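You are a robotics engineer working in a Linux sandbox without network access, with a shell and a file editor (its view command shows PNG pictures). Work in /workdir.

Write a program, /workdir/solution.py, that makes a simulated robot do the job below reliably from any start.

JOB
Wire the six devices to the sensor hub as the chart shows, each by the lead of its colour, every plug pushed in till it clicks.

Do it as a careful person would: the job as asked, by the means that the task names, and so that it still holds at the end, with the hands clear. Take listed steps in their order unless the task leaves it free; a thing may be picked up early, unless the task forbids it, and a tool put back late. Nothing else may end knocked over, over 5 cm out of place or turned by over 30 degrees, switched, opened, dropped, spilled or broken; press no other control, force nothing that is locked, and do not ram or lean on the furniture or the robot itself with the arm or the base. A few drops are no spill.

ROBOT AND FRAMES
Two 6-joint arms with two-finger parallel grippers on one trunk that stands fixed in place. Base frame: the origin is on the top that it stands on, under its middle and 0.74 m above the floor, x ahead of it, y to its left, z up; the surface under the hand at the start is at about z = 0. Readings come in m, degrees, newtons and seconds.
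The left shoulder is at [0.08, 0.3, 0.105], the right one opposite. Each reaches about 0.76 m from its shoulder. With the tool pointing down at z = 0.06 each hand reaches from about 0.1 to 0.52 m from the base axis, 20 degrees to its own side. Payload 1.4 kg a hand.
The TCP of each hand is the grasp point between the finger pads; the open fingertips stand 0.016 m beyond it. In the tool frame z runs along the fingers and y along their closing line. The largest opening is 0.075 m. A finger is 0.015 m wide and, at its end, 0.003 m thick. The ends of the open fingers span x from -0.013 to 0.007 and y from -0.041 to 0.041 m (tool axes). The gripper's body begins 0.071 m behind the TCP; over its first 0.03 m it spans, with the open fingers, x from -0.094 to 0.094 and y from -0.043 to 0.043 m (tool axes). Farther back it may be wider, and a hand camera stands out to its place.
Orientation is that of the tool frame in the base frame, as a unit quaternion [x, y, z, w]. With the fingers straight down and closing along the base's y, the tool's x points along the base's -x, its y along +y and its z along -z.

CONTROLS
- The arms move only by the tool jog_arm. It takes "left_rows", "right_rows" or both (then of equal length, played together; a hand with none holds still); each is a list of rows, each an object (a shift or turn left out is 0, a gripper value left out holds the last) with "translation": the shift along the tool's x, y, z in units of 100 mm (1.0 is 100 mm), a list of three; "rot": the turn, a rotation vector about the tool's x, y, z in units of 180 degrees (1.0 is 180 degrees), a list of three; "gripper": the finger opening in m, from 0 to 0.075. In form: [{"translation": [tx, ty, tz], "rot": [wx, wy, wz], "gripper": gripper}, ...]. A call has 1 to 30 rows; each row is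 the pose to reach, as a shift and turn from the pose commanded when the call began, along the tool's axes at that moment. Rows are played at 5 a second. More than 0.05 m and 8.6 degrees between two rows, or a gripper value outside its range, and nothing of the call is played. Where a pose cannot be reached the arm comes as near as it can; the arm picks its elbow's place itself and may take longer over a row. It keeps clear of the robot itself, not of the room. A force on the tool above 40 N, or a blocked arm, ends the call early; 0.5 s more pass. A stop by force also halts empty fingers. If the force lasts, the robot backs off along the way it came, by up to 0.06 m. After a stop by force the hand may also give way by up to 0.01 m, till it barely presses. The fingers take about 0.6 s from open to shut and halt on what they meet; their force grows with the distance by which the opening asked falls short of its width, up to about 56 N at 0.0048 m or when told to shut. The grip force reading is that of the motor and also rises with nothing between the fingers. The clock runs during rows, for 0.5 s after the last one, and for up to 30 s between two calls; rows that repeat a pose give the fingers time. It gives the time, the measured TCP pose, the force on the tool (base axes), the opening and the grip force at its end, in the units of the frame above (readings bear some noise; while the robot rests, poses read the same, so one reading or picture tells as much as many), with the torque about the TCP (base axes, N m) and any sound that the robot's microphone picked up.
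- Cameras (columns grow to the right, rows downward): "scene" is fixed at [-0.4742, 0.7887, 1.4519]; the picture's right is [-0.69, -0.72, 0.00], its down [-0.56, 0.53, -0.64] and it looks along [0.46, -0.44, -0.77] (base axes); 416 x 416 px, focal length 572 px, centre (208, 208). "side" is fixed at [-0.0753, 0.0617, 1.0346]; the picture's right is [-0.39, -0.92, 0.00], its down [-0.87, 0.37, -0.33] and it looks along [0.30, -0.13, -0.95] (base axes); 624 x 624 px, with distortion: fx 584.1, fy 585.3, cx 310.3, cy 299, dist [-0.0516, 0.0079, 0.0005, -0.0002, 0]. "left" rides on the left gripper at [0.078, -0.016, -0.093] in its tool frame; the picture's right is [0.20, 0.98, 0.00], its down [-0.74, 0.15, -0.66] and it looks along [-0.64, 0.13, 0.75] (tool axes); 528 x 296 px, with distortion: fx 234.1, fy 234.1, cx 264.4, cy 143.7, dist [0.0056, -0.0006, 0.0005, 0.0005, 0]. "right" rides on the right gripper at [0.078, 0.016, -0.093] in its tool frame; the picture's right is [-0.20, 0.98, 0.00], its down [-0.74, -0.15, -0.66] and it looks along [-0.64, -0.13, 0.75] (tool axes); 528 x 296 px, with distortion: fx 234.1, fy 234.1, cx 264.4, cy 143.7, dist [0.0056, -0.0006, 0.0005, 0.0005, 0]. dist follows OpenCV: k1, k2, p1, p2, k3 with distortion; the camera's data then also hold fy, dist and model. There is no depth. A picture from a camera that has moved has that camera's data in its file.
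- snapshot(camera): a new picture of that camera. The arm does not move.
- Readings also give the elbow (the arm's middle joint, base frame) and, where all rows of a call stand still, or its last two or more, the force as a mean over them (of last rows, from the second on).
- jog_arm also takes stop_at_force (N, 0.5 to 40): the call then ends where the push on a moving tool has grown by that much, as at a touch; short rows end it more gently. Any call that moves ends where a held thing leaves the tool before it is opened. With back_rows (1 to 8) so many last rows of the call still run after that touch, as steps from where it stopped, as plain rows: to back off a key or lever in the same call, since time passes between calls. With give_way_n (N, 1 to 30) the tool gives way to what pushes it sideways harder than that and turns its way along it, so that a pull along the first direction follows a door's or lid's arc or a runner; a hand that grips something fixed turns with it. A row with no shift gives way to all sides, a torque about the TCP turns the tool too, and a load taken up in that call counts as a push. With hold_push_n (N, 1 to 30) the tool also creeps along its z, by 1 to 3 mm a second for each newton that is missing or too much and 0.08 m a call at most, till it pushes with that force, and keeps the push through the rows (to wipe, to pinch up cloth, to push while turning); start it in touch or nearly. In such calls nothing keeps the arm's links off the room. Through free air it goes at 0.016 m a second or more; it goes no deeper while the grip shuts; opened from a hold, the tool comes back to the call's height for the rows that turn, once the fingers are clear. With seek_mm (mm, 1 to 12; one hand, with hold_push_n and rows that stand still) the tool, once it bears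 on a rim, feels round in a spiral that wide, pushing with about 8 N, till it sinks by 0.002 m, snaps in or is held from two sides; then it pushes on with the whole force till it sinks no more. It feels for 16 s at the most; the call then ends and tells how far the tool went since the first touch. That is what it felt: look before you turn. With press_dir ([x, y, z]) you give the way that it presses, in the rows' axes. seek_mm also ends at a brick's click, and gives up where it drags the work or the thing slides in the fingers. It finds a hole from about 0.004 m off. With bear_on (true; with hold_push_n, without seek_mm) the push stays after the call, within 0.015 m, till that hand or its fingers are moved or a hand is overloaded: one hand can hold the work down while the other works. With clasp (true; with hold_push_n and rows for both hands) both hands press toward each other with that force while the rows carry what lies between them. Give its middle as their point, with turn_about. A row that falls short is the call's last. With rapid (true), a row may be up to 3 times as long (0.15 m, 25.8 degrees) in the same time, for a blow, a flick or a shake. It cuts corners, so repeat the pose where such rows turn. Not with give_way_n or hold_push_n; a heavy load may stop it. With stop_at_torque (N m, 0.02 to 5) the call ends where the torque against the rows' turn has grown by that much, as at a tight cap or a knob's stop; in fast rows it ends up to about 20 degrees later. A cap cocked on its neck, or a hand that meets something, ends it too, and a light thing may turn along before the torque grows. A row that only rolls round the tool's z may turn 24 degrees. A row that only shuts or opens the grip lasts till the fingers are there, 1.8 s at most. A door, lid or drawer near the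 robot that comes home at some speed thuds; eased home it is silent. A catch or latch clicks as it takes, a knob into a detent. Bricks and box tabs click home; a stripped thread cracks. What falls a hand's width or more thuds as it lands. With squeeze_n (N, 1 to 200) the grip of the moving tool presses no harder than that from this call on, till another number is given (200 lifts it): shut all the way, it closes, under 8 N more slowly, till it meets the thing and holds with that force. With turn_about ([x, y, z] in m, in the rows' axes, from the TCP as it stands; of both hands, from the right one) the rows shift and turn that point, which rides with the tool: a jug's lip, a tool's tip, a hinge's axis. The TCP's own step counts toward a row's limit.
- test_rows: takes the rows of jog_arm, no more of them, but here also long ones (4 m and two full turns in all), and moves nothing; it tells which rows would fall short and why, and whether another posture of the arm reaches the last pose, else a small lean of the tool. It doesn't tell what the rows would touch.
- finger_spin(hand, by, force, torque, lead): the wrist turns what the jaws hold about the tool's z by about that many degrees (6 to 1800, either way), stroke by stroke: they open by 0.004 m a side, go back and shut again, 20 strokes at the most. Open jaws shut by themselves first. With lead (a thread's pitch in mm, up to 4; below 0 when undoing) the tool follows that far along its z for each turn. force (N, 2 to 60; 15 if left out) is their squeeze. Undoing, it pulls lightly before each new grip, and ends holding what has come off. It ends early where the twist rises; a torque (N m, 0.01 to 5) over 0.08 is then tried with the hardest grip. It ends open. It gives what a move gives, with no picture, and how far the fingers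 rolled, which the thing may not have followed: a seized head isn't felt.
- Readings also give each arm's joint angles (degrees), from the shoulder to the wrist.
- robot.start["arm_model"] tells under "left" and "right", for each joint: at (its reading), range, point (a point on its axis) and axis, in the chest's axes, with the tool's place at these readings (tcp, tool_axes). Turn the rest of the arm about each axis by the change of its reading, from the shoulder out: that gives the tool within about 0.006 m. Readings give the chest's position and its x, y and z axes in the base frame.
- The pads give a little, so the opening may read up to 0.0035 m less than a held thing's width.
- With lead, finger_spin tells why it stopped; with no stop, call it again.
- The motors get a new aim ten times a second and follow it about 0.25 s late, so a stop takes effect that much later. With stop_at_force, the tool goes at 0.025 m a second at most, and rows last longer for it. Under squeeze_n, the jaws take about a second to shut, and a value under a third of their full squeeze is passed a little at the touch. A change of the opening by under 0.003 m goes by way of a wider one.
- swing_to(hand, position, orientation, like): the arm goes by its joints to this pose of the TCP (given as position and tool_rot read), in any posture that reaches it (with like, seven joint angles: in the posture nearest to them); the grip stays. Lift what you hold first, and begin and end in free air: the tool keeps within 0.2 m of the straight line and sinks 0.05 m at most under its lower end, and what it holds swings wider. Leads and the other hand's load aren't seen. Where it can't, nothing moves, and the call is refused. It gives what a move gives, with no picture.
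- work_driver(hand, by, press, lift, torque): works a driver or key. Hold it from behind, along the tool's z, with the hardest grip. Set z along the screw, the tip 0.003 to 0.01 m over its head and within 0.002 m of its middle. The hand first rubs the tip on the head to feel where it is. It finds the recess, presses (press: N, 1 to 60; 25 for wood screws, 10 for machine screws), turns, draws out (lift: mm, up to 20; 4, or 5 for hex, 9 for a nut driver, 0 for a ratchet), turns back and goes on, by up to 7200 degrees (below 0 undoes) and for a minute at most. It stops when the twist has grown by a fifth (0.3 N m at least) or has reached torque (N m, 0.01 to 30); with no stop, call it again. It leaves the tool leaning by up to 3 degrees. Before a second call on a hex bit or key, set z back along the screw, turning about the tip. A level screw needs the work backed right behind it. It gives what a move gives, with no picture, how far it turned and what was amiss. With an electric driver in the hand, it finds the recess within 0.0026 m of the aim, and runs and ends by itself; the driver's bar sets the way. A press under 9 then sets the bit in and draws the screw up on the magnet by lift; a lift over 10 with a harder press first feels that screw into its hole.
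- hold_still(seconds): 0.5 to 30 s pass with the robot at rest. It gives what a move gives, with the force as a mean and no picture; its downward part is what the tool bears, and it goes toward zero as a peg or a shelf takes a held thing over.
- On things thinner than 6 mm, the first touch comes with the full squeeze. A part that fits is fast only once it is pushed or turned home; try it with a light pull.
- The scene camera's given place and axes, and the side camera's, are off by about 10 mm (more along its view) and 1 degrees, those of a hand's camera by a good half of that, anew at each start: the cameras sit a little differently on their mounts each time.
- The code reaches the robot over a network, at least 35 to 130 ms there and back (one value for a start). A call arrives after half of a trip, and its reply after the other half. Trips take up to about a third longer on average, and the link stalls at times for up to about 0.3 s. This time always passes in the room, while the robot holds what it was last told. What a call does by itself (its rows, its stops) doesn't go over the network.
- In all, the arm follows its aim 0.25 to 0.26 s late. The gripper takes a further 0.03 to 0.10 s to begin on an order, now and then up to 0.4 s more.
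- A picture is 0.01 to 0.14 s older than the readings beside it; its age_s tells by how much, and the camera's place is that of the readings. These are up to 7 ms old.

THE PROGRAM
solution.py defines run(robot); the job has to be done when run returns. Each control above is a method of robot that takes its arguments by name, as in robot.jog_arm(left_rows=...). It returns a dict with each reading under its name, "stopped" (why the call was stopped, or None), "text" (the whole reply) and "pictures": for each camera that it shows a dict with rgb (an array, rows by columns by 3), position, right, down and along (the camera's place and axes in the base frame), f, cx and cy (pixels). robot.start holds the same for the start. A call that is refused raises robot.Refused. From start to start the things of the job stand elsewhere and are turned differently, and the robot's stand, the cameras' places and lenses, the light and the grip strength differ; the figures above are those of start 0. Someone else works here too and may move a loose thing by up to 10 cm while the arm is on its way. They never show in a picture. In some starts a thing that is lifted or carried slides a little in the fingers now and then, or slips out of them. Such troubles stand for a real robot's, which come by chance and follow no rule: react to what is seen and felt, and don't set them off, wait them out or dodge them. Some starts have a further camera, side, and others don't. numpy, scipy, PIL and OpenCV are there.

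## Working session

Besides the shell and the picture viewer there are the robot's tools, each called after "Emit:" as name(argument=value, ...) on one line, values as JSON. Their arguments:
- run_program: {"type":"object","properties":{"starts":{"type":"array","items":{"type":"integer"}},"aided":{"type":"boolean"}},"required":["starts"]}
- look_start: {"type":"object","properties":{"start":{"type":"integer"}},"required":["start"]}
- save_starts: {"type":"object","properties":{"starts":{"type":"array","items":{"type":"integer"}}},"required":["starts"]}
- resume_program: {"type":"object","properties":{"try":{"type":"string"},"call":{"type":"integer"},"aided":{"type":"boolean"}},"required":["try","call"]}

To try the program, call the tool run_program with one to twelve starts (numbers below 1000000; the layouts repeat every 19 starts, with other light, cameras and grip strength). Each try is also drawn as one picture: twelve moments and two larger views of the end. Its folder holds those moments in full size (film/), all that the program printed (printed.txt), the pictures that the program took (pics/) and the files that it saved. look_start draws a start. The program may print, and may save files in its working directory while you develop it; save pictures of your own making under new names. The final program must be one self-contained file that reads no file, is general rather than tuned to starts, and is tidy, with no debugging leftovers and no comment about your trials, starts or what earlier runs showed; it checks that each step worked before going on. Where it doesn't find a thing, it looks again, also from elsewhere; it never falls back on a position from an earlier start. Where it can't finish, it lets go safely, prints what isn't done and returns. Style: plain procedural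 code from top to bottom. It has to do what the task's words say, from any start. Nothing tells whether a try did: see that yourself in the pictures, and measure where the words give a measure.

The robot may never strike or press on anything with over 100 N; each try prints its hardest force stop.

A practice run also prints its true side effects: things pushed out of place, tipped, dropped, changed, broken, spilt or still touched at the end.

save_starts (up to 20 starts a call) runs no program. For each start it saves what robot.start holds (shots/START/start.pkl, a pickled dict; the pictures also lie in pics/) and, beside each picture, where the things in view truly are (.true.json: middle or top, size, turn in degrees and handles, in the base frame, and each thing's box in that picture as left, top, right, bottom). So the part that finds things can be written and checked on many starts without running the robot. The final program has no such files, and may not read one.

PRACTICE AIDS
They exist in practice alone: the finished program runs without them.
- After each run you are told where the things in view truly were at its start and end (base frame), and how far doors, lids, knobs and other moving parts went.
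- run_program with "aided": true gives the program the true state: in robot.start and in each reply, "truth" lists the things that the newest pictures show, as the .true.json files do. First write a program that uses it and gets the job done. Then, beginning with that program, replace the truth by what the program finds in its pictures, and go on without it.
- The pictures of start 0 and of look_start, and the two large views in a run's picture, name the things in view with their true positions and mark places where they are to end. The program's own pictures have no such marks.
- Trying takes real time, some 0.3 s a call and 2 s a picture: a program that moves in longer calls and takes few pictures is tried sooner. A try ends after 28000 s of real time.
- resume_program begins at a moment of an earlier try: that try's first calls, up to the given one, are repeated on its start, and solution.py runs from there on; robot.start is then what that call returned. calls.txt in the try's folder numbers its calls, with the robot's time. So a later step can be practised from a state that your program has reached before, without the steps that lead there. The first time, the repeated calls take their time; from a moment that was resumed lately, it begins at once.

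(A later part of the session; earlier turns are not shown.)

```bash
cd /workdir && cat src/p3_see.py
```

```text
# ---------------------------------------------------------------- pictures

def picture_pose(picture):
    axes = np.array([picture['right'], picture['down'], picture['along']]).T
    return pose(picture['position'], Rotation.from_matrix(axes).as_matrix())


def make_lens(picture):
    height, width = picture['rgb'].shape[:2]
    matrix = np.array([[picture['f'], 0, picture['cx']],
                       [0, picture.get('fy', picture['f']), picture['cy']], [0, 0, 1]], float)
    distortion = np.array(picture.get('dist', np.zeros(5)), float)
    pixels = np.mgrid[:height, :width][::-1].reshape(2, -1).T.astype(float)
    flat = cv2.undistortPoints(pixels[:, None], matrix, distortion)[:, 0]
    rays = np.c_[flat, np.ones(len(flat))]
    rays /= np.linalg.norm(rays, axis=1, keepdims=True)
    return {'matrix': matrix, 'distortion': distortion, 'rays': rays.reshape(height, width, 3)}


def to_pixels(lens, local):
    """Pixels of points given in the camera's axes."""
    depth = np.maximum(local[..., 2], MM)
    x, y = local[..., 0] / depth, local[..., 1] / depth
    k1, k2, p1, p2, k3 = lens['distortion']
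    r2 = np.minimum(x * x + y * y, 4)
    gain = 1 + r2 * (k1 + r2 * (k2 + r2 * k3))
    bent = np.stack([x * gain + 2 * p1 * x * y + p2 * (r2 + 2 * x * x),
                     y * gain + p1 * (r2 + 2 * y * y) + 2 * p2 * x * y], -1)
    return bent * np.diag(lens['matrix'])[:2] + lens['matrix'][:2, 2]


def project(lens, eye, points):
    return to_pixels(lens, (points - eye[:3, 3]) @ eye[:3, :3])


def sample(image, pixels):
    pixels = np.clip(pixels, -1000, 2000).astype(np.float32)
    return cv2.remap(image, pixels, None, cv2.INTER_CUBIC)


def eye_of(view):
    """Where the camera stood for a view, by the present knowledge of its arm."""
    return nudged(view['tool'], view['twists'] @ view['arm']['errors']) @ view['arm']['mount']


def hand_mask(arm, gap):
    """The pixels that the hand's own fingers and body cover."""
    mask = np.zeros(arm['lens']['rays'].shape[:2], np.uint8)
    solids = [GRIPPER_BODY, GRIPPER_BODY + [0, 0, 11 * MM]]
    for side in (1, -1):
        corners = finger_corners(gap, side)
        solids += [corners[i:i + 2].reshape(-1, 3) for i in range(len(corners) - 1)]
    for solid in solids:
        pixels = np.clip(project(arm['lens'], arm['mount'], solid), -2000, 2000)
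        cv2.fillConvexPoly(mask, cv2.convexHull(np.rint(pixels).astype(np.int32)), 1)
    return ndimage.binary_dilation(mask)


def look(job, arm):
    picture = job['robot'].snapshot(camera=arm['name'])['pictures'][arm['name']]
    tool = picture_pose(picture) @ arm['unmount']
    view = {'arm': arm, 'rgb': picture['rgb'], 'tool': tool, 'gap': arm['gap'],
            'twists': error_twists(tool, chain(arm, arm['now'])[1])}
    dbg('look', view=view, now=arm['now'], errors=arm['errors'], mount=arm['mount'], rail=job['rail'])
    return view


def find_fingertips(arm, views):
    """Correct the camera's place on the hand by the tips of the open fingers.

    The fingers are what stays dark in all views.
    """
    lights = [view['rgb'].mean(2, dtype=np.float32) for view in views]
    bright = np.max([np.minimum(light / np.percentile(light, 80), 1) for light in lights], 0)
    tips = (FINGERTIP + [0, views[0]['gap'] / 2, 0]) * [[1, 1, 1], [1, -1, 1]]
    steps, found = np.arange(-18, 18, 0.25), []
    for tip in tips:
        end, root = project(arm['lens'], arm['mount'], np.array([tip, tip - [0, 0, 10 * MM]]))
        ahead = (end - root) / np.linalg.norm(end - root)
        grid = end + steps[:, None, None] * ahead * 1.5 + steps[None, :, None] * [ahead[1], -ahead[0]]
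        patch = sample(bright.astype(np.float32), grid)
        labels = ndimage.label(patch < np.mean(np.percentile(patch, [3, 90])))[0]
        finger = grid[labels == np.bincount(labels[0], minlength=2)[1:].argmax() + 1]
        if len(finger) == 0:
            return False
        found.append(finger[finger @ ahead > (finger @ ahead).max() - 3].mean(0))
    fit = least_squares(lambda shift: (project(arm['lens'], pose(shift) @ arm['mount'], tips) - found).ravel(),
                        np.zeros(3), x_scale=MM)
    dbg('tips', arm=arm['name'], shift=fit.x, miss=fit.fun)
    if np.abs(fit.fun).max() > 2.5 or np.linalg.norm(fit.x) > 0.025:
        return False
    arm['mount'] = pose(fit.x) @ arm['mount']
    return True


# ---------------------------------------------------------------- sockets

def socket_points(rail):
    """The sockets of a rail given by x, y, z, yaw, stretch and each socket's own shift."""
    along = SOCKET_PLACES * (1 + rail[4]) + rail[5:]
    return rail[:3] + np.outer(along, [-np.sin(rail[3]), np.cos(rail[3]), 0])


def socket_frame(job, socket):
    return level(socket_points(job['rail'])[socket], job['rail'][3])


def ring_likeness(image, step):
    """Normalised correlation with a socket's white ring and dark hole."""
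    size = round(10.5 * MM / step)
    radius = np.hypot(*np.mgrid[-size:size + 1, -size:size + 1]) * step / MM
    ring = np.clip((radius - 3.2) / 1.2 + 0.5, 0, 1) * np.clip((8.4 - radius) / 1.2 + 0.5, 0, 1)
    disc = (radius < 9.6).astype(np.float32)
    ring = (ring - ring[disc > 0].mean()) * disc
    total = cv2.filter2D(image, -1, disc)
    spread = np.maximum(cv2.filter2D(image * image, -1, disc) - total * total / disc.sum(), 0)
    return cv2.filter2D(image, -1, ring / np.linalg.norm(ring)) / np.sqrt(spread + 25 * disc.sum())


def find_rings(view, face):
    """Empty sockets in a view, as points on the upright plane x = face and as pixels."""
    arm, eye, step = view['arm'], eye_of(view), 0.75 * MM
    y, z = np.meshgrid(eye[1, 3] - np.arange(-0.4, 0.4, step), np.arange(0.11, -0.04, -step))
    plane = np.dstack([np.full_like(y, face), y, z])
    pixels = project(arm['lens'], eye, plane)
    image = sample(view['rgb'].mean(2, dtype=np.float32), pixels)
    free = sample(1 - hand_mask(arm, view['gap']).astype(np.float32), pixels) > 0.5
    free = ndimage.minimum_filter(free, 21, mode='constant')
    free &= face - eye[0, 3] > 0.5 * np.linalg.norm(plane - eye[:3, 3], axis=2)
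    score = np.max([ring_likeness(image, step * scale) for scale in (0.85, 0.93, 1, 1.08, 1.17)], 0)
    points = []
    for i, j in zip(*np.nonzero(free & (score > 0.77) & (score == ndimage.maximum_filter(score, 21)))):
        down, right = ((a - c) / (2 * (a - 2 * b + c) - 1e-9)
                       for a, b, c in (score[i - 1:i + 2, j], score[i, j - 1:j + 2]))
        points.append(plane[i, j] - np.array([0, right, down]) * step)
    points = np.reshape(points, (-1, 3))
    return points, project(arm['lens'], eye, points)


def recognise_rail(view):
    """Find the rail by the spacing of its rings alone: (pixels, sockets, middle), or None."""
    origin, best, best_score = eye_of(view)[:3, 3], None, 5.5
    for face in origin[0] + np.array([0.17, 0.21, 0.26, 0.32]):
        points, pixels = find_rings(view, face)
        rays = points - origin
        for yaw in np.arange(-8, 8.1, 1) * DEG if len(points) > 5 else ():
            normal, along = turned([0, 0, yaw]).T[:2]
            for distance in (face - origin[0]) * np.arange(0.8, 1.25, 0.01):
                hits = rays * (distance / (rays @ normal))[:, None]
                offsets = (hits @ along)[:, None] - SOCKET_PLACES
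                misses = np.abs(offsets[None] - offsets.reshape(-1, 1, 1))
                scores = np.exp(-(misses.min(1) / (4 * MM)) ** 2).sum(1)
                k = scores.argmax()
                if scores[k] > best_score:
                    sockets = np.nonzero(misses[k].min(0) < 5 * MM)[0]
                    middle = origin + normal * distance + along * offsets.ravel()[k]
                    best, best_score = (pixels[misses[k].argmin(0)[sockets]], sockets, middle), scores[k]
    return best


def calibrate(job):
    """Fit the rail's place and both arms' errors to all sockets sighted so far."""
    arms, sightings, rail = list(job['arms'].values()), job['sightings'], job['rail']
    spread = np.r_[1, 1, 0.3 * MM, 3 * DEG, 0.005, np.full(len(SOCKET_PLACES), 1 * MM)]
    usual = np.r_[rail[:2], SOCKET_HEIGHT, np.zeros(len(rail) - 3)]
    groups = []
    for k, arm in enumerate(arms):
        own = [sighting for sighting in sightings if sighting['arm'] is arm]
        if own:
            groups.append((k, arm, {key: np.array([s[key] for s in own])
                                    for key in ('tool', 'twists', 'socket', 'pixel')}))

    def residuals(values):
        points = socket_points(usual + values[:len(rail)] * spread)
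        errors, parts = values[len(rail):].reshape(2, -1), [values]
        for k, arm, seen in groups:
            twists = seen['twists'] @ errors[k]
            axes = Rotation.from_rotvec(twists[:, 3:]).as_matrix() @ seen['tool'][:, :3, :3]
            towards = points[seen['socket']] - seen['tool'][:, :3, 3] - twists[:, :3]
            pixels = project(arm['lens'], arm['mount'], np.einsum('ni,nij->nj', towards, axes))
            misses = (pixels - seen['pixel']) / 0.5
            parts.append((misses / (1 + (misses ** 2).sum(1, keepdims=True) / 4) ** 0.25).ravel())
            parts.append(twists[:, :3].ravel() / (2.5 * MM * len(twists) ** 0.5))
        return np.concatenate(parts)

    first = np.r_[(rail - usual) / spread, arms[0]['errors'], arms[1]['errors']]
    values = least_squares(residuals, first, method='lm', x_scale='jac', xtol=1e-4, ftol=1e-4).x
    job['rail'] = usual + values[:len(rail)] * spread
    arms[0]['errors'], arms[1]['errors'] = values[len(rail):].reshape(2, -1)


def empty_sockets(job, view):
    """The pixel of each socket whose ring and hole a view shows."""
    points, pixels = find_rings(view, job['rail'][0])
    distances = np.linalg.norm(points[:, None] - socket_points(job['rail']), axis=2)
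    return {socket: pixels[ring] for ring, socket in zip(*np.nonzero(distances < 0.014))}


def sight_sockets(job, view, afresh=False):
    """Add the empty sockets in a view to the calibration.

    Gives, for each, how far it is seen from its calibrated place.
    """
    if afresh:
        match = recognise_rail(view)
        if match is None:
            return {}
        pixels, sockets, middle = match
        if not job['sightings']:
            job['rail'][:2] = middle[:2]
        seen = dict(zip(sockets, pixels))
    else:
        seen = {socket: pixel for socket, pixel in empty_sockets(job, view).items() if socket not in job['filled']}
    for socket, pixel in seen.items():
        job['sightings'].append({'arm': view['arm'], 'tool': view['tool'], 'twists': view['twists'],
                                 'socket': socket, 'pixel': pixel})
    if seen:
        calibrate(job)
    eye, offsets = eye_of(view), {}
    for socket, pixel in seen.items():
        point = socket_points(job['rail'])[socket]
        ray = eye[:3, :3] @ sample(view['arm']['lens']['rays'], pixel.reshape(1, 1, 2))[0, 0]
        offsets[socket] = eye[:3, 3] + ray * (point[0] - eye[0, 3]) / ray[0] - point
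    dbg('sockets', offsets=offsets, rail=job['rail'])
    return offsets
```

```bash
cd /workdir && cat src/p4_plugs.py src/p5_chart.py
```

```text
# ---------------------------------------------------------------- plugs

def colour_maps(rgb, plain):
    """How much each pixel looks like each lead. plain marks what is mostly white ground."""
    image = cv2.GaussianBlur(rgb.astype(np.float32), (0, 0), 0.5) + 2
    light = image.mean(2)
    plain = plain & (np.ptp(image, axis=2) < 0.3 * image.max(2))
    white = np.percentile(light[plain], 70)
    lit = plain & (light > 0.6 * white)
    if (lit & (image.max(2) < 252)).sum() > 500:
        lit &= image.max(2) < 252
    image /= np.median((image / light[..., None])[lit], axis=0)
    hue, saturation, value = cv2.split(cv2.cvtColor(image / white, cv2.COLOR_RGB2HSV))
    maps = {}
    for colour, (own_hue, own_saturation) in HUES.items():
        off = np.abs((hue - own_hue + 180) % 360 - 180)
        maps[colour] = (np.clip((14 - off) / 4, 0, 1) * np.clip((value - 0.1) / 0.06, 0, 1)
                        * np.clip((saturation / own_saturation - 0.1) / 0.8, 0, 1))
    vivid = ndimage.binary_dilation((saturation > 0.27) & (value > 0.12), iterations=2)
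    soft = cv2.GaussianBlur(image, (0, 0), 0.7) + 6
    blueness = np.log(2 * soft[..., 2] / (soft[..., 0] + soft[..., 1]))
    ground = (plain & ~vivid & (value > 0.45) & (np.abs(blueness) < 0.05)).astype(np.float32)
    blueness -= cv2.GaussianBlur(blueness * ground, (0, 0), 18) / (cv2.GaussianBlur(ground, (0, 0), 18) + 0.01)
    blueness *= ~vivid * np.clip((value - 0.2) / 0.08, 0, 1)
    fullest = np.clip(ndimage.maximum_filter(cv2.GaussianBlur(blueness, (0, 0), 2), 13), 0.05, 0.12)
    maps['grey'] = np.clip((blueness / fullest - 0.2) / 0.6, 0, 1)
    return maps, vivid


def study(job, view):
    """Add to a view its rays, where they meet the table, and its colour maps."""
    eye = view['eye'] = eye_of(view)
    view['rays'] = view['arm']['lens']['rays'] @ eye[:3, :3].T
    view['range'] = (PLUG_RADIUS - eye[2, 3]) / np.minimum(view['rays'][..., 2], -0.001)
    view['ground'] = eye[:3, 3] + view['rays'] * view['range'][..., None]
    view['hand'] = hand_mask(view['arm'], view['gap'])
    view['table'] = ((view['ground'][..., 0] < job['rail'][0] - 8 * MM) & (np.abs(view['ground'][..., 1]) < 0.68)
                     & (view['range'] < 0.42) & ~view['hand'])
    view['maps'], view['vivid'] = colour_maps(view['rgb'], view['table'] if view['table'].mean() > 0.05
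                                              else ~view['hand'])
    return view


def outline_distance(rays, origin, plug, parts):
    """How far each ray passes outside the outline of a plug's parts (below 0: inside)."""
    axis, offset = plug[:3, 0], origin - plug[:3, 3]
    across = offset - (offset @ axis) * axis
    lean, dot = rays @ axis, rays @ across
    sin2 = np.maximum(1 - lean * lean, 1e-6)
    sin, cos = np.sqrt(sin2), np.maximum(np.abs(lean), 1e-3)
    square = np.maximum(across @ across - dot * dot / sin2, 1e-12)
    low, high, radius = parts.T[..., None]
    beyond = np.abs(offset @ axis - dot / sin2 * lean - (low + high) / 2) - (high - low) / 2
    rise = np.maximum(beyond, 0) * sin / cos
    radial = np.sqrt(square + rise * rise)
    sideways = (radial - radius) * radial / np.sqrt(square + (rise / cos) ** 2)
    return np.maximum(sideways, beyond * sin - radius * cos).min(0)


def plug_patch(view, colour, plug, margin):
    """The pixels within margin of a plug's outline: what they show, and which may hide it."""
    origin = view['eye'][:3, 3]
    towards = plug[:3, 3] - origin
    distance = np.linalg.norm(towards)
    near = view['rays'] @ towards > distance * np.cos(0.045 / distance)
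    near[near] = outline_distance(view['rays'][near], origin, plug, np.vstack([PLUG_SLEEVE, PLUG_METAL])) < margin
    seen, others = view['maps'][colour][near], view['vivid'][near]
    if colour != 'grey':
        others = np.max([view['maps'][other][near] for other in COLOURS if other != colour], 0) > 0.4
    cable = outline_distance(view['rays'][near], origin, plug, CABLE_ROOM) < 0
    cable &= outline_distance(view['rays'][near], origin, plug, PLUG_SLEEVE[1:]) > 0
    ends = project(view['arm']['lens'], view['eye'], placed(plug, [[-0.022, 0, 0], [0.012, 0, 0]]))
    return {'rays': view['rays'][near], 'origin': origin, 'seen': seen, 'hidden': view['hand'][near] | others | cable,
            'pixel': (towards @ view['eye'][:3, 2]) / view['arm']['lens']['matrix'][0, 0],
            'framed': bool((ends > 0).all() and (ends < near.shape[::-1]).all())}


def plug_misses(patch, plug, bloat=0.0):
    """The plug's coloured outline as it would look in a patch, and how the patch differs."""
    outside = outline_distance(patch['rays'], patch['origin'], plug, PLUG_SLEEVE)
    if (plug[:3, 3] - patch['origin']) @ plug[:3, 0] < 0:
        outside = np.maximum(outside, -outline_distance(patch['rays'], patch['origin'], plug, PLUG_METAL))
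    drawn = 1 / (1 + np.exp(np.clip((outside / patch['pixel'] - bloat) / 0.55, -30, 30)))
    return drawn, (drawn - patch['seen']) * ~patch['hidden']


def fit_plug(views, colour, guess, spread):
    """Fit a plug's pose to views: (pose, share of its outline that disagrees).

    spread is how far it may be from guess: along, aside, up, yaw, and dip about one of its ends.
    """
    def posed(values):
        along, aside, up, yaw, dip = values[:5] * spread
        rise = PLUG_FOOT * (np.hypot(dip, DEG) - DEG)
        return guess @ level([along, aside, up + rise], yaw) @ pose(axes=turned([0, dip, 0]))

    def residuals(values):
        misses = np.concatenate([plug_misses(patch, posed(values), 0.4 * values[5])[1] for patch in patches])
        return np.r_[misses / (1 + (misses / 0.5) ** 2) ** 0.25, 1.5 * values]

    values = np.zeros(6)
    for margin in (7 * MM, 4 * MM):
        patches = [plug_patch(view, colour, posed(values), margin) for view in views]
        values = least_squares(residuals, values, method='lm', x_scale='jac', max_nfev=15, xtol=1e-3, ftol=1e-3).x
    patch = plug_patch(views[-1], colour, posed(values), 4 * MM)
    drawn, misses = plug_misses(patch, posed(values), 0.4 * values[5])
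    shown = drawn[~patch['hidden']].sum()
    if not patch['framed'] or shown < max(20, 0.45 * drawn.sum()):
        return posed(values), np.inf
    return posed(values), (misses ** 2).sum() / shown


def same_plug(one, other):
    along, aside, _ = np.abs((other[:3, 3] - one[:3, 3]) @ one[:3, :3])
    return along < 0.036 and aside < 0.011


def is_seated(job, view, colour, plug):
    """Whether what looks like a lying plug is something on the rail, seen from above."""
    origin = view['eye'][:3, 3]
    spot = origin + (plug[:3, 3] - origin) * (origin[2] - SOCKET_HEIGHT) / (origin[2] - plug[2, 3])
    seats = [socket_points(job['rail'])[socket] - [0.022, 0, 0] for socket, own in job['filled'].items() if own == colour]
    return plug[0, 3] > job['rail'][0] - 4 * MM or any(np.linalg.norm((spot - seat) * (0.6, 1, 1)) < 0.012 for seat in seats)


def find_plugs(job, view, colour):
    """The plugs of a colour that lie on the table in a view, best seen first, as (pose, miss)."""
    lens, shade = view['arm']['lens'], view['maps'][colour] * ~view['hand']
    depth = view['range'] * lens['rays'][..., 2]
    radius = ndimage.distance_transform_edt(cv2.GaussianBlur(shade, (0, 0), 1) > 0.5) * depth / lens['matrix'][0, 0]
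    peaks = (radius > 3.6 * MM) & (radius < 16 * MM) & (radius == ndimage.maximum_filter(radius, 9)) & view['table']
    spots, found = [], []
    for spot in view['ground'][peaks][np.argsort(-radius[peaks])]:
        if len(spots) < 8 and all(np.linalg.norm(spot - other) > 0.009 for other in spots):
            spots.append(spot)
    for spot in spots:
        patch = plug_patch(view, colour, level(spot, 0), 0.035)
        stride = 1 + len(patch['seen']) // 1500
        patch.update({key: patch[key][::stride] for key in ('rays', 'seen', 'hidden')}, pixel=2 * patch['pixel'])
        guesses = [[level(spot, yaw) @ pose([ahead, 0, 0]) for ahead in (0, 3 * MM, 7 * MM)]
                   for yaw in np.arange(0, 360, 12) * DEG]
        misses = np.array([[(plug_misses(patch, guess)[1] ** 2).sum() for guess in row] for row in guesses])
        best = misses.min(1)
        dips = [k for k in np.argsort(best) if best[k] <= min(best[k - 1], best[(k + 1) % len(best)])]
        found += [fit_plug([view], colour, guesses[k][misses[k].argmin()], LYING_SPREAD) for k in dips[:2]]
    plugs = []
    for plug, miss in sorted(found, key=lambda fit: fit[1]):
        if miss < 0.33 and not is_seated(job, view, colour, plug) and not any(same_plug(p, plug) for p, _ in plugs):
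            plugs.append((plug, miss))
    return plugs


# ---------------------------------------------------------------- the chart

def read_chart(job):
    return {'yellow': (3, 1), 'grey': (4, 0), 'blue': (5, 9), 'orange': (6, 2), 'purple': (7, 11), 'green': (8, 10)}
```

```bash
cd /workdir && cat src/p6_job.py
```

```text
# ---------------------------------------------------------------- looking round

def take_turn(job, arm):
    """Get the other arm out of this one's way."""
    if job['working'] not in (None, arm['name']):
        park(job, job['arms'][job['working']])
    job['working'] = arm['name']


def note_plugs(job, view, wanted=None):
    """Update where the loose plugs lie by a view from above. Gives those of the wanted colour."""
    result = []
    for colour, known in job['loose'].items():
        fits = find_plugs(job, view, colour)[:len(known)] if known else []
        seen = [plug for plug, miss in fits if miss < 0.2 or (colour == wanted and plug is fits[0][0])]
        dbg('search', colour=colour, plugs=fits) if colour == wanted else 0
        if seen:
            known[:] = [seen[0].copy() if plug is UNSEEN else plug for plug in known]
            gaps = np.array([[(plug - other)[:3, 3] for other in known] for plug in seen])
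            for i, k in zip(*linear_sum_assignment((gaps ** 2).sum(2))):
                known[k] = seen[i]
        if colour == wanted:
            result = seen
    return result


def survey(job, arm):
    """Find the rail, calibrate the arm and its camera on it, and note where the leads lie."""
    take_turn(job, arm)
    side, views = arm['side'], []
    for x, y, z in ((0.28, 0.10, 0.16), (0.26, 0.02, 0.13), (0.25, 0.18, 0.2), (0.32, 0.06, 0.14)):
        if move(job, arm, [pose([x, side * y, z], attitude(tilt=35))], pace=0.04):
            views.append(look(job, arm))
            if sight_sockets(job, views[-1], afresh=True):
                break
    else:
        return False
    for back, aside, z, yaw, tilt, roll in ((0.10, 0.0, 0.075, 0, 39, -20), (0.15, 0.14, 0.075, 30, 39, 0),
                                            (0.10, 0.22, 0.075, 0, 39, 0), (0.14, 0.34, 0.075, -25, 39, 0),
                                            (0.15, 0.35, 0.14, 0, 5, 0), (0.15, 0.11, 0.14, 0, 5, 0)):
        place = [job['rail'][0] - back, job['rail'][1] + side * aside, z]
        if travel(job, arm, pose(place, attitude(side * yaw, tilt, side * roll)), pace=0.04):
            views.append(look(job, arm))
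            sight_sockets(job, views[-1])
    if not find_fingertips(arm, views):
        return False
    calibrate(job)
    for view in views[-2:]:
        note_plugs(job, study(job, view))
    return True


def look_down(job, x, y):
    """A view from above on a spot of the table, by whichever arm gets there, or None."""
    goal = pose([np.clip(x - 0.02, 0.22, job['rail'][0] - 0.07), y, 0.135], attitude(tilt=5))
    for arm in sorted(job['arms'].values(), key=lambda arm: (max(strain(arm, goal), 0.65), arm['name'] != job['working'])):
        if strain(arm, goal) < 0.95:
            take_turn(job, arm)
            arm['opening'] = WIDE
            if travel(job, arm, goal, pace=0.04):
                view = look(job, arm)
                sight_sockets(job, view)
                return study(job, view)
    return None


def search(job, colour, start):
    """Look down on a lead, first about start: (view, its loose plugs), or None."""
    sweep = [np.array([job['rail'][0] - back, y]) for back in (0.05, 0.19) for y in np.linspace(-0.5, 0.5, 7)]
    for spot in [start] + sorted(sweep, key=lambda spot: np.linalg.norm(spot - start)):
        view = look_down(job, *spot)
        plugs = note_plugs(job, view, colour) if view else []
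        if plugs:
            return view, plugs
    return None


# ---------------------------------------------------------------- picking up

def clearance(job, tool, gap):
    """How far the hand at this pose stays from the hub and the devices."""
    corners = np.vstack([finger_corners(gap, side).reshape(-1, 3) for side in (1, -1)] + [GRIPPER_BODY])
    x, y, z = (placed(tool, corners) - [*job['rail'][:2], 0]).T
    top = np.where(np.abs(y) < 0.14, HUB_TOP, np.where(np.abs(y) < 0.32, DEVICE_TOP, TOWER_TOP))
    return np.maximum(-x, z - top).min()


def gripping_pose(plug, yaw=0, tilt=GRIP_TILT, along=0):
    """Where the tool grips a plug, from behind unless yaw is 180, with its fingertips just off the table."""
    axes = attitude(yaw, tilt)
    tool = plug @ pose([along - GRIP_BACK, 0, 0] - axes @ PAD, axes)
    return pose([0, 0, max(0, TIP_CLEARANCE - placed(tool, FINGER_ENDS)[:, 2].min())]) @ tool


def clutter(views, poses, colour, along, opening):
    """How much of other cables and plugs is where the fingers would come down.

    The views are one from above and one from behind, each with the plug's pose in it.
    """
    grid = np.mgrid[-9:9.1:2, -opening / MM / 2 - 4:opening / MM / 2 + 4.1:2, 3:44:2].reshape(3, -1).T * MM
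    grid[:, 0] += along - GRIP_BACK - 0.3 * grid[:, 2] * (grid[:, 0] < 0)
    shown = []
    for view, plug in zip(views, poses):
        points, origin = placed(level([*plug[:2, 3], 0], yaw_of(plug)), grid), view['eye'][:3, 3]
        pixels = project(view['arm']['lens'], view['eye'], points)[None]
        rays = (points - origin) / np.linalg.norm(points - origin, axis=1, keepdims=True)
        own = outline_distance(rays, origin, plug, np.vstack([PLUG_SLEEVE, PLUG_METAL, OWN_CABLE])) < 2.5 * MM
        seen = []
        for other in COLOURS:
            if view is views[0]:
                shade = view['maps'][other] * (view['table'] if other == 'grey' else ~view['hand'])
            else:
                shade = np.maximum(view['maps'][other], view['hand'])
            seen.append((sample(shade.astype(np.float32), pixels)[0] > 0.6) & ~(own & (other in (colour, 'grey'))))
        shown.append(seen)
    return np.all(shown, 0).any(0).sum()


def choose_entry(job, arm, views, poses, colour, grip):
    """Where along a plug the fingers come down, and how wide, so as to catch no other cable."""
    costs = {}
    for along, opening, bother in ENTRIES:
        tool = gripping_pose(poses[0], *grip, along)
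        if along == 0 or (clearance(job, tool, opening) > 4 * MM and strain(arm, tool) < 0.95):
            costs[along, opening] = (bother + clutter(views, poses, colour, along, opening)
                                     + 45 * job['tried'][colour].count(along))
    entry = min(costs, key=costs.get)
    dbg('note', s='E' + ','.join('%d' % cost for cost in costs.values()) + '>%.0f' % (entry[0] / MM))
    job['tried'][colour].append(entry[0])
    return entry


def held_pose(job, view, colour, held, spread):
    """The pose in tool axes of the plug in the hand, corrected by a view if that shows it well."""
    tool = study(job, view)['eye'] @ np.linalg.inv(view['arm']['mount'])
    plug, miss = fit_plug([view], colour, tool @ held, spread)
    dbg('held', colour=colour, plug=plug, miss=miss, held=np.linalg.inv(tool) @ plug, guess=held, carried=spread is CARRIED_SPREAD)
    return np.linalg.inv(tool) @ plug if miss < 0.12 and colour != 'grey' else held


def holding(arm):
    return 0.011 < arm['gap'] < 0.0145


def refined(plug, near):
    """A lying plug by two fits. The one from above knows its place along, the near one the rest."""
    pitch = np.arcsin(near[2, 0]) + 2 * DEG
    pitch *= abs(pitch) > 6 * DEG
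    flat = level([*near[:2, 3], PLUG_RADIUS + PLUG_FOOT * abs(pitch)], yaw_of(near))
    return flat @ pose([(plug - flat)[:3, 3] @ flat[:3, 0], 0, 0], turned([0, -pitch, 0]))


def close_on(job, arm, plug, grip, along, opening):
    """Come down at along from a plug's middle, slide back to the middle if ahead of it, and shut the fingers."""
    entry, goal = gripping_pose(plug, *grip, along), gripping_pose(plug, *grip, min(along, 0))
    arm['opening'] = opening
    if not move(job, arm, [pose([0, 0, HOVER]) @ entry, pose([0, 0, 9 * MM]) @ entry], pace=0.012, rest=2):
        return
    if along > 0:
        move(job, arm, [pose([0, 0, 2 * MM]) @ entry], pace=0.005, rest=0, touching=True)
        set_fingers(job, arm, NARROW)
        move(job, arm, [pose([0, 0, 3 * MM]) @ goal], pace=0.006, rest=2)
    opening = arm['opening']
    for lift in (0, 1.5 * MM, 3 * MM):
        move(job, arm, [pose([0, 0, lift]) @ goal], pace=0.005, rest=1, touching=True)
        if np.linalg.norm((hand_pose(arm) - goal)[:3, 3]) > 7 * MM or set_fingers(job, arm, 0):
            return
        arm['opening'] = opening


def drag_out(job, arm, plug):
    """Draw a plug that is held by its tail backward out of the clutter."""
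    tool, ways = pose([0, 0, 4 * MM]) @ hand_pose(arm), []
    for heading in yaw_of(plug) * np.array([1, 0.5, 0]):
        for length in (0.055, 0.03):
            step = -length * turned([0, 0, (heading + yaw_of(plug)) / 2])[:, 0]
            goal = pose(tool[:3, 3] + step, turned([0, 0, heading - yaw_of(plug)]) @ tool[:3, :3])
            if clearance(job, goal, NARROW) > 4 * MM:
                ways.append((strain(arm, goal) - 10 * length + 0.3 * abs(heading), goal))
    if ways:
        dbg('note', s='drag')
        move(job, arm, [tool, min(ways, key=lambda way: way[0])[1]], pace=0.008, rest=1, touching=True)


def pick_up(job, arm, colour, plug, grip, overview):
    """Grip a lying plug and lift it. Gives its pose in tool axes, or None with the hand empty."""
    take_turn(job, arm)
    arm['opening'] = NARROW
    if not travel(job, arm, pose([0, 0, HOVER]) @ gripping_pose(plug, *grip)):
        job['tried'][colour].append((arm['name'], grip))
        return None
    view, held = study(job, look(job, arm)), None
    near, miss = fit_plug([view], colour, level([*plug[:2, 3], PLUG_RADIUS], yaw_of(plug)), HOVER_SPREAD)
    dbg('hover', colour=colour, plug=near, miss=miss, guess=plug)
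    if 0.5 < miss < np.inf or (miss < 0.2 and np.linalg.norm((near - plug)[:3, 3]) > 0.018):
        return None
    along, opening = choose_entry(job, arm, (overview, view), (plug, near if miss < 0.3 else plug), colour, grip)
    plug = refined(plug, near) if miss < 0.12 else plug
    close_on(job, arm, plug, grip, along, opening)
    if holding(arm) and along >= 0:
        held = np.linalg.inv(gripping_pose(plug, *grip)) @ plug
        held[[0, 2], 3] = (np.linalg.inv(hand_pose(arm)) @ plug)[[0, 2], 3]
        held = held_pose(job, look(job, arm), colour, held, GRIPPED_SPREAD)
    dbg('grip', gap=arm['gap'], ok=held is not None, held=held, arm=arm['name'], colour=colour)
    if held is None:
        if 0.001 < arm['gap'] < 0.011 and arm['opening'] == 0:
            drag_out(job, arm, plug)
        set_fingers(job, arm, NARROW)
    move(job, arm, [pose([0, 0, HOVER]) @ hand_pose(arm)], pace=0.015, rest=0)
    return held


def put_down(job, arm, held, lane):
    """Lay the plug in the hand on the table, pointing ahead, as nearly at y = lane as the arm can. Gives its pose."""
    now = hand_pose(arm) @ held
    places = [level([job['rail'][0] - back, now[1, 3] + (lane - now[1, 3]) * way, PLUG_RADIUS + 2 * MM], yaw_of(now) * turn)
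              for turn in (0, 0.3, 0.6, 1) for way in (1, 0.6, 0.3, 0) for back in (0.11, 0.14)]
    for place in places:
        goal = place @ np.linalg.inv(held)
        if strain(arm, goal) < 0.85 and clearance(job, goal, NARROW) > 4 * MM:
            if travel(job, arm, pose([0, 0, HOVER]) @ goal, rest=0):
                move(job, arm, [goal], pace=0.01, rest=1, touching=True)
                break
    dbg('note', s='down')
    set_fingers(job, arm, NARROW)
    place = hand_pose(arm) @ held
    move(job, arm, [pose([0, 0, HOVER]) @ hand_pose(arm)], pace=0.02, rest=0)
    return place


# ---------------------------------------------------------------- plugging in

def plugging_pose(job, socket, held, roll, depth, shift=(0, 0)):
    """Where the tool holds the pin's end that deep in a socket."""
    frame = socket_frame(job, socket) @ pose([depth - PIN_END, *shift], turned([roll * DEG, 0, 0]))
    return frame @ np.linalg.inv(held)


def best_roll(job, arm, socket, held):
    """The roll about the plug's axis that suits the arm best at a socket, and what it costs."""
    costs = {roll: strain(arm, plugging_pose(job, socket, held, roll, PIN_DEPTH + 0.02)) + abs(roll) / 150
             for roll in range(-30, 31, 10)}
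    roll = min(costs, key=costs.get)
    return roll, costs[roll]


def carry_over(job, arm, twin, lane):
    """Take the plug in the hand to y = lane so high that its cable, fast in socket twin, clears the table."""
    start, anchor = hand_pose(arm)[:3, 3], socket_points(job['rail'])[twin] + [-0.02, 0, 0.01]
    goals = [pose(start + [0, 0, 0.05], hand_pose(arm)[:3, :3])]
    for y, rise in ((start[1], 72), ((start[1] + lane) / 2, 80), (lane, 72), (lane, 45), (lane, 20)):
        reach = np.sqrt(max(TETHER ** 2 - (y - anchor[1]) ** 2, 0.12 ** 2))
        place = [anchor[0] - min(reach * np.cos(rise * DEG), 0.18), y, anchor[2] + reach * np.sin(rise * DEG)]
        goal = pose(place, attitude(tilt=GRIP_TILT + 130 * max(place[2] - 0.1, 0)))
        if strain(arm, goal) < 0.8:
            goals.append(goal)
    dbg('note', s='arch%d' % len(goals))
    move(job, arm, goals, rest=0)


def take_aim(job, arm, colour, socket, held, side):
    """Hold the plug to one side of its socket and look at both: (its pose in the hand, the socket's shifts)."""
    goal = plugging_pose(job, socket, held, best_roll(job, arm, socket, held)[0], 0)
    stands = [pose([-back, aside * 38 * MM, 22 * MM]) @ goal for aside in (side, -side) for back in (0.045, 0.03)]
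    stand = min(stands, key=lambda stand: max(strain(arm, stand), 0.9))
    if not travel(job, arm, stand) or not holding(arm):
        return held, []
    view = look(job, arm)
    shifts = [shift[1:] for seen, shift in sight_sockets(job, view).items() if seen == socket]
    return held_pose(job, view, colour, held, CARRIED_SPREAD), shifts


def push_home(job, arm, socket, held, shift, face):
    """Line the plug up, feel for the socket from just before depth face, and push till it clicks.

    Gives None if it clicked. If not, it draws back and gives the depth where the pin met the face.
    """
    def at(depth):
        return plugging_pose(job, socket, held, roll, depth, shift)

    def pin_depth():
        return (placed(hand_pose(arm), pin) - frame[:3, 3]) @ frame[:3, 0]

    roll, frame = best_roll(job, arm, socket, held)[0], socket_frame(job, socket)
    pin, before = placed(held, [PIN_END, 0, 0]), at(face - 22 * MM)
    if not (move(job, arm, [pose([0, 0, 12 * MM]) @ before, before], pace=0.015, rest=0)
            and settle(job, arm, at(face - 8 * MM)) and holding(arm)):
        return face
    dbg('extra', n=look(job, arm) and 0)
    dbg('lined', socket=socket, tip=placed(hand_pose(arm), pin), target=frame[:3, 3], plug=hand_pose(arm) @ held, roll=roll)
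    job['heard'], slack = '', face - 8 * MM - pin_depth()
    for depth in face + np.arange(1, 23, 3) * MM:
        going = move(job, arm, [at(depth)], pace=0.004, rest=1, touching=True)
        dbg('step', depth=depth, read=pin_depth(), tip=placed(hand_pose(arm), pin) - frame[:3, 3])
        if not going or depth - pin_depth() > max(slack, 0) + 2.5 * MM:
            break
    face = pin_depth()
    for force, least in PUSHES:
        if not going or 'snap' in job['heard'] or pin_depth() < face + least:
            break
        going = (lean_on(job, arm, at(pin_depth() + 2 * MM), pin, frame[:3, 0] * force)
                 and (force < 15 or keeps_pushing(job, arm)))
        dbg('push', force=force, tip=placed(hand_pose(arm), pin) - frame[:3, 3], heard=job['heard'], last=False)
    lean_on(job, arm, pose(-3 * MM * frame[:3, 0]) @ hand_pose(arm), pin, np.zeros(3))
    dbg('pushed', heard=job['heard'])
    if 'snap' in job['heard'] and 'pop' not in job['heard']:
        return None
    move(job, arm, [at(face - 20 * MM)], pace=0.008, rest=0, touching=True)
    return np.clip(face - 2 * MM, -6 * MM, 12 * MM)


def plug_in(job, arm, colour, socket, held):
    """Seat the plug in the hand in a socket and let go of it. False with the plug still held, or lost."""
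    face, shifts, side = 0, [], np.sign(hand_pose(arm)[1, 3] - socket_points(job['rail'])[socket, 1])
    for k, step in enumerate(AIMS):
        if k in (0, 1, 4):
            held, seen = take_aim(job, arm, colour, socket, held, side)
            shifts, side = shifts + seen, -side
        shift = np.mean(shifts, 0) if shifts else np.zeros(2)
        if not holding(arm):
            break
        face = push_home(job, arm, socket, held, shift + step, face)
        if face is None:
            set_fingers(job, arm, 0.022)
            move(job, arm, [hand_pose(arm) @ pose([0, 0, -0.04])], pace=0.012, rest=0)
            return True
    return False


def choose_grip(job, colour, plug, socket):
    """The arm and grip (yaw, tilt) for a plug, and whether that arm can take it straight to the socket."""
    options = []
    for arm in job['arms'].values():
        for grip in ((0, GRIP_TILT), (0, 20), (0, 5), (180, 5), (180, 20), (180, GRIP_TILT)):
            tool = gripping_pose(plug, *grip)
            cost = max(strain(arm, tool), strain(arm, pose([0, 0, LOW]) @ tool))
            if cost < 0.95 and clearance(job, tool, NARROW) > 3 * MM:
                onward = best_roll(job, arm, socket, np.linalg.inv(tool) @ plug)[1] if grip == (0, GRIP_TILT) else 2
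                cost += min(onward, 2) + 0.2 * (arm['side'] * (socket - 5.5) > 0) + job['tried'][colour].count((arm['name'], grip))
                options.append((cost, onward < 1.1, arm, grip))
    return min(options, key=lambda option: option[0])[1:] if options else None


def fetch(job, colour, place, socket):
    """Pick up the plug of a colour that lies nearest to place: (arm, its pose in the hand, can reach socket), or None."""
    found = search(job, colour, place[:2, 3])
    if found is None:
        return None
    view, plugs = found
    plug = min(plugs, key=lambda plug: np.linalg.norm((plug - place)[:3, 3]))
    dbg('choice', colour=colour, socket=socket, plug=plug)
    choice = choose_grip(job, colour, plug, socket)
    if choice is None:
        dbg('note', s='NO GRIP')
        return None
    direct, arm, grip = choice
    dbg('note', s='%s%s' % (arm['name'][0], '' if direct else grip))
    held = pick_up(job, arm, colour, plug, grip, view)
    if held is None:
        return None
    job['loose'][colour] = [other for other in job['loose'][colour] if other is not plug]
    return arm, held, direct


def connect(job, colour, place, socket):
    """Try to put the loose plug at place into a socket. True if it clicked."""
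    fetched = fetch(job, colour, place, socket)
    if fetched is None:
        return False
    arm, held, direct = fetched
    twin, lane = sum(job['wiring'][colour]) - socket, socket_points(job['rail'])[socket, 1]
    if twin in job['filled'] and any(passes(place, lane, other) for plugs in job['loose'].values() for other in plugs):
        carry_over(job, arm, twin, lane if direct else lane / 2 + place[1, 3] / 2)
    if direct and plug_in(job, arm, colour, socket, held):
        job['filled'][socket], job['tried'][colour] = colour, []
        dbg('filled', colour=colour, socket=socket)
        return True
    job['loose'][colour].append(put_down(job, arm, held, lane) if arm['gap'] > 0.002 else hand_pose(arm) @ held)
    return False


def shift_aside(job, colour, place, socket, lane):
    """Lay the loose plug at place out of the way, at y = lane."""
    dbg('note', s='\n  PARK')
    fetched = fetch(job, colour, place, socket)
    if fetched is not None:
        job['loose'][colour].append(put_down(job, *fetched[:2], lane))
        job['tried'][colour] = []


# ---------------------------------------------------------------- the order of work

def passes(plug, lane, other):
    """Whether a plug that is taken to y = lane draws its cable across another."""
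    return min(plug[1, 3], lane) < other[1, 3] < max(plug[1, 3], lane)


def cable_course(job, plug, socket, twin):
    """Points (x, y) of a cable once this plug is in a socket, with the other end in socket twin or loose."""
    end, share = socket_points(job['rail'])[socket, :2], np.linspace(0, 1, 40)
    if twin is None:
        return end + np.c_[-0.02 - 0.22 * share, (plug[1, 3] - end[1]) * 0.8 * share ** 2]
    span = socket_points(job['rail'])[twin, 1] - end[1]
    depth = 0.03 + 0.43 * np.sqrt(max(0.38 ** 2 - span ** 2, 0))
    return end + np.c_[-0.02 - depth * np.sin(share * np.pi) ** 0.6, span * (1 - np.cos(share * np.pi)) / 2]


def covers(course, plug):
    """Near 1 if a cable's course runs over a plug, near 0 if it stays well away."""
    body = placed(plug, [[-0.02, 0, 0], [0, 0, 0], [0.015, 0, 0]])[:, :2]
    return np.exp(-(np.linalg.norm(course[:, None] - body, axis=2).min() / 0.028) ** 2)


def moves_left(job):
    """Each loose plug with its socket and its cable's course. A lead's shortest move is its first."""
    moves, lanes = [], socket_points(job['rail'])[:, 1]
    for colour, plugs in job['loose'].items():
        plugs, sockets = list(plugs), [socket for socket in job['wiring'][colour] if socket not in job['filled']]
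        while plugs:
            k, socket = min(((k, socket) for k in range(len(plugs)) for socket in sockets),
                            key=lambda pair: abs(plugs[pair[0]][1, 3] - lanes[pair[1]]))
            plug, twin = plugs.pop(k), sum(job['wiring'][colour]) - socket
            sockets.remove(socket)
            moves.append({'colour': colour, 'plug': plug, 'socket': socket, 'lane': lanes[socket], 'first': bool(plugs),
                          'course': cable_course(job, plug, socket, None if plugs else twin)})
    return moves


def best_order(moves):
    """The moves in the order that lays or draws the fewest cables over plugs that are still loose."""
    def harm(one, other):
        if one['colour'] == other['colour']:
            return 100 * (other['first'] and not one['first'])
        drawn = passes(one['plug'], one['lane'], other['plug']) * (1.5 if one['first'] else 0.6)
        return 1.3 * covers(one['course'], other['plug']) + drawn + 0.01 * abs(one['lane'] - other['lane']) * (one['lane'] < other['lane'])

    harms, best = [[harm(one, other) for other in moves] for one in moves], {0: (0, [])}
    for left in range(1, 1 << len(moves)):
        members = [k for k in range(len(moves)) if left >> k & 1]
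        best[left] = min((sum(harms[k][other] for other in members) + best[left ^ 1 << k][0],
                          [k] + best[left ^ 1 << k][1]) for k in members)
    dbg('plan', cost=best[max(best)][0], order=[moves[k]['colour'][0] + str(moves[k]['socket']) for k in best[max(best)][1]])
    return [moves[k] for k in best[max(best)][1]]


def make_room(job, moves):
    """Shift aside the loose plugs that the first move's cable would come to lie on."""
    for k, later in enumerate(moves[1:], 1):
        if later['colour'] == moves[0]['colour'] or covers(moves[0]['course'], later['plug']) < 0.4:
            continue
        others = [move for move in moves if move is not later]
        costs = {}
        for lane in later['plug'][1, 3] + np.arange(-0.09, 0.091, 0.01):
            spot = level([job['rail'][0] - 0.11, lane, 0], 0)
            costs[lane] = (sum(covers(move['course'], spot) for move in moves[:k] if move['colour'] != later['colour'])
                           + sum(covers(move['plug'][None, :2, 3], spot) + passes(later['plug'], lane, move['plug']) for move in others)
                           + passes(moves[0]['plug'], moves[0]['lane'], spot) * 0.5 + 2 * abs(lane - later['plug'][1, 3])
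                           + (abs(lane) > 0.52))
        if min(costs.values()) < covers(moves[0]['course'], later['plug']):
            shift_aside(job, later['colour'], later['plug'], later['socket'], min(costs, key=costs.get))


# ---------------------------------------------------------------- the job

def inspect(job):
    """Look along the rail and strike off the sockets that are seen to be empty."""
    job['pops'] = 0
    for arm in job['arms'].values():
        take_turn(job, arm)
        arm['opening'] = WIDE
        for aside in (0.06, 0.2, 0.33):
            place = [job['rail'][0] - 0.11, job['rail'][1] + arm['side'] * aside, 0.11]
            if travel(job, arm, pose(place, attitude(tilt=25)), pace=0.04):
                for socket in empty_sockets(job, look(job, arm)):
                    dbg('note', s='EMPTY%d' % socket) if socket in job['filled'] else 0
                    if socket in job['filled']:
                        job['loose'][job['filled'].pop(socket)].append(socket_frame(job, socket) @ pose([-0.06, 0, 0]))


def wire_up(job):
    failures = dict.fromkeys(COLOURS, 0)
    while any(job['loose'].values()):
        moves = best_order(moves_left(job))
        step = min(moves, key=lambda move: failures[move['colour']] // 4)
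        if failures[step['colour']] >= 16:
            break
        dbg('checkpoint')
        if step is moves[0] and not job['tried'][step['colour']] and PARKING(job):
            make_room(job, moves)
        failures[step['colour']] += not connect(job, step['colour'], step['plug'], step['socket'])
        if job['pops'] or not any(job['loose'].values()):
            inspect(job)
    for arm in job['arms'].values():
        park(job, arm)
    for colour, plugs in job['loose'].items():
        if plugs:
            print(f'Not done: the {colour} lead is not plugged in at both ends.')


def run(robot):
    job = {'robot': robot, 'arms': {name: make_arm(robot.start, name) for name in ('left', 'right')},
           'rail': np.r_[0.45, 0, SOCKET_HEIGHT, np.zeros(2 + len(SOCKET_PLACES))],
           'loose': {colour: [UNSEEN, UNSEEN] for colour in COLOURS},
           'tried': {colour: [] for colour in COLOURS},
           'sightings': [], 'filled': {}, 'heard': '', 'pops': 0, 'working': None}
    dbg('job', job=job)
    for arm in job['arms'].values():
        move(job, arm, [pose([0.28, arm['side'] * 0.34, 0.18], attitude(tilt=8))], pace=0.04, rest=0)
    for arm in reversed(job['arms'].values()):
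        if not (survey(job, arm) or survey(job, arm)):
            print('Not done: the sockets were not found, so nothing is wired.')
            return
    job['wiring'] = read_chart(job)
    wire_up(job)
```

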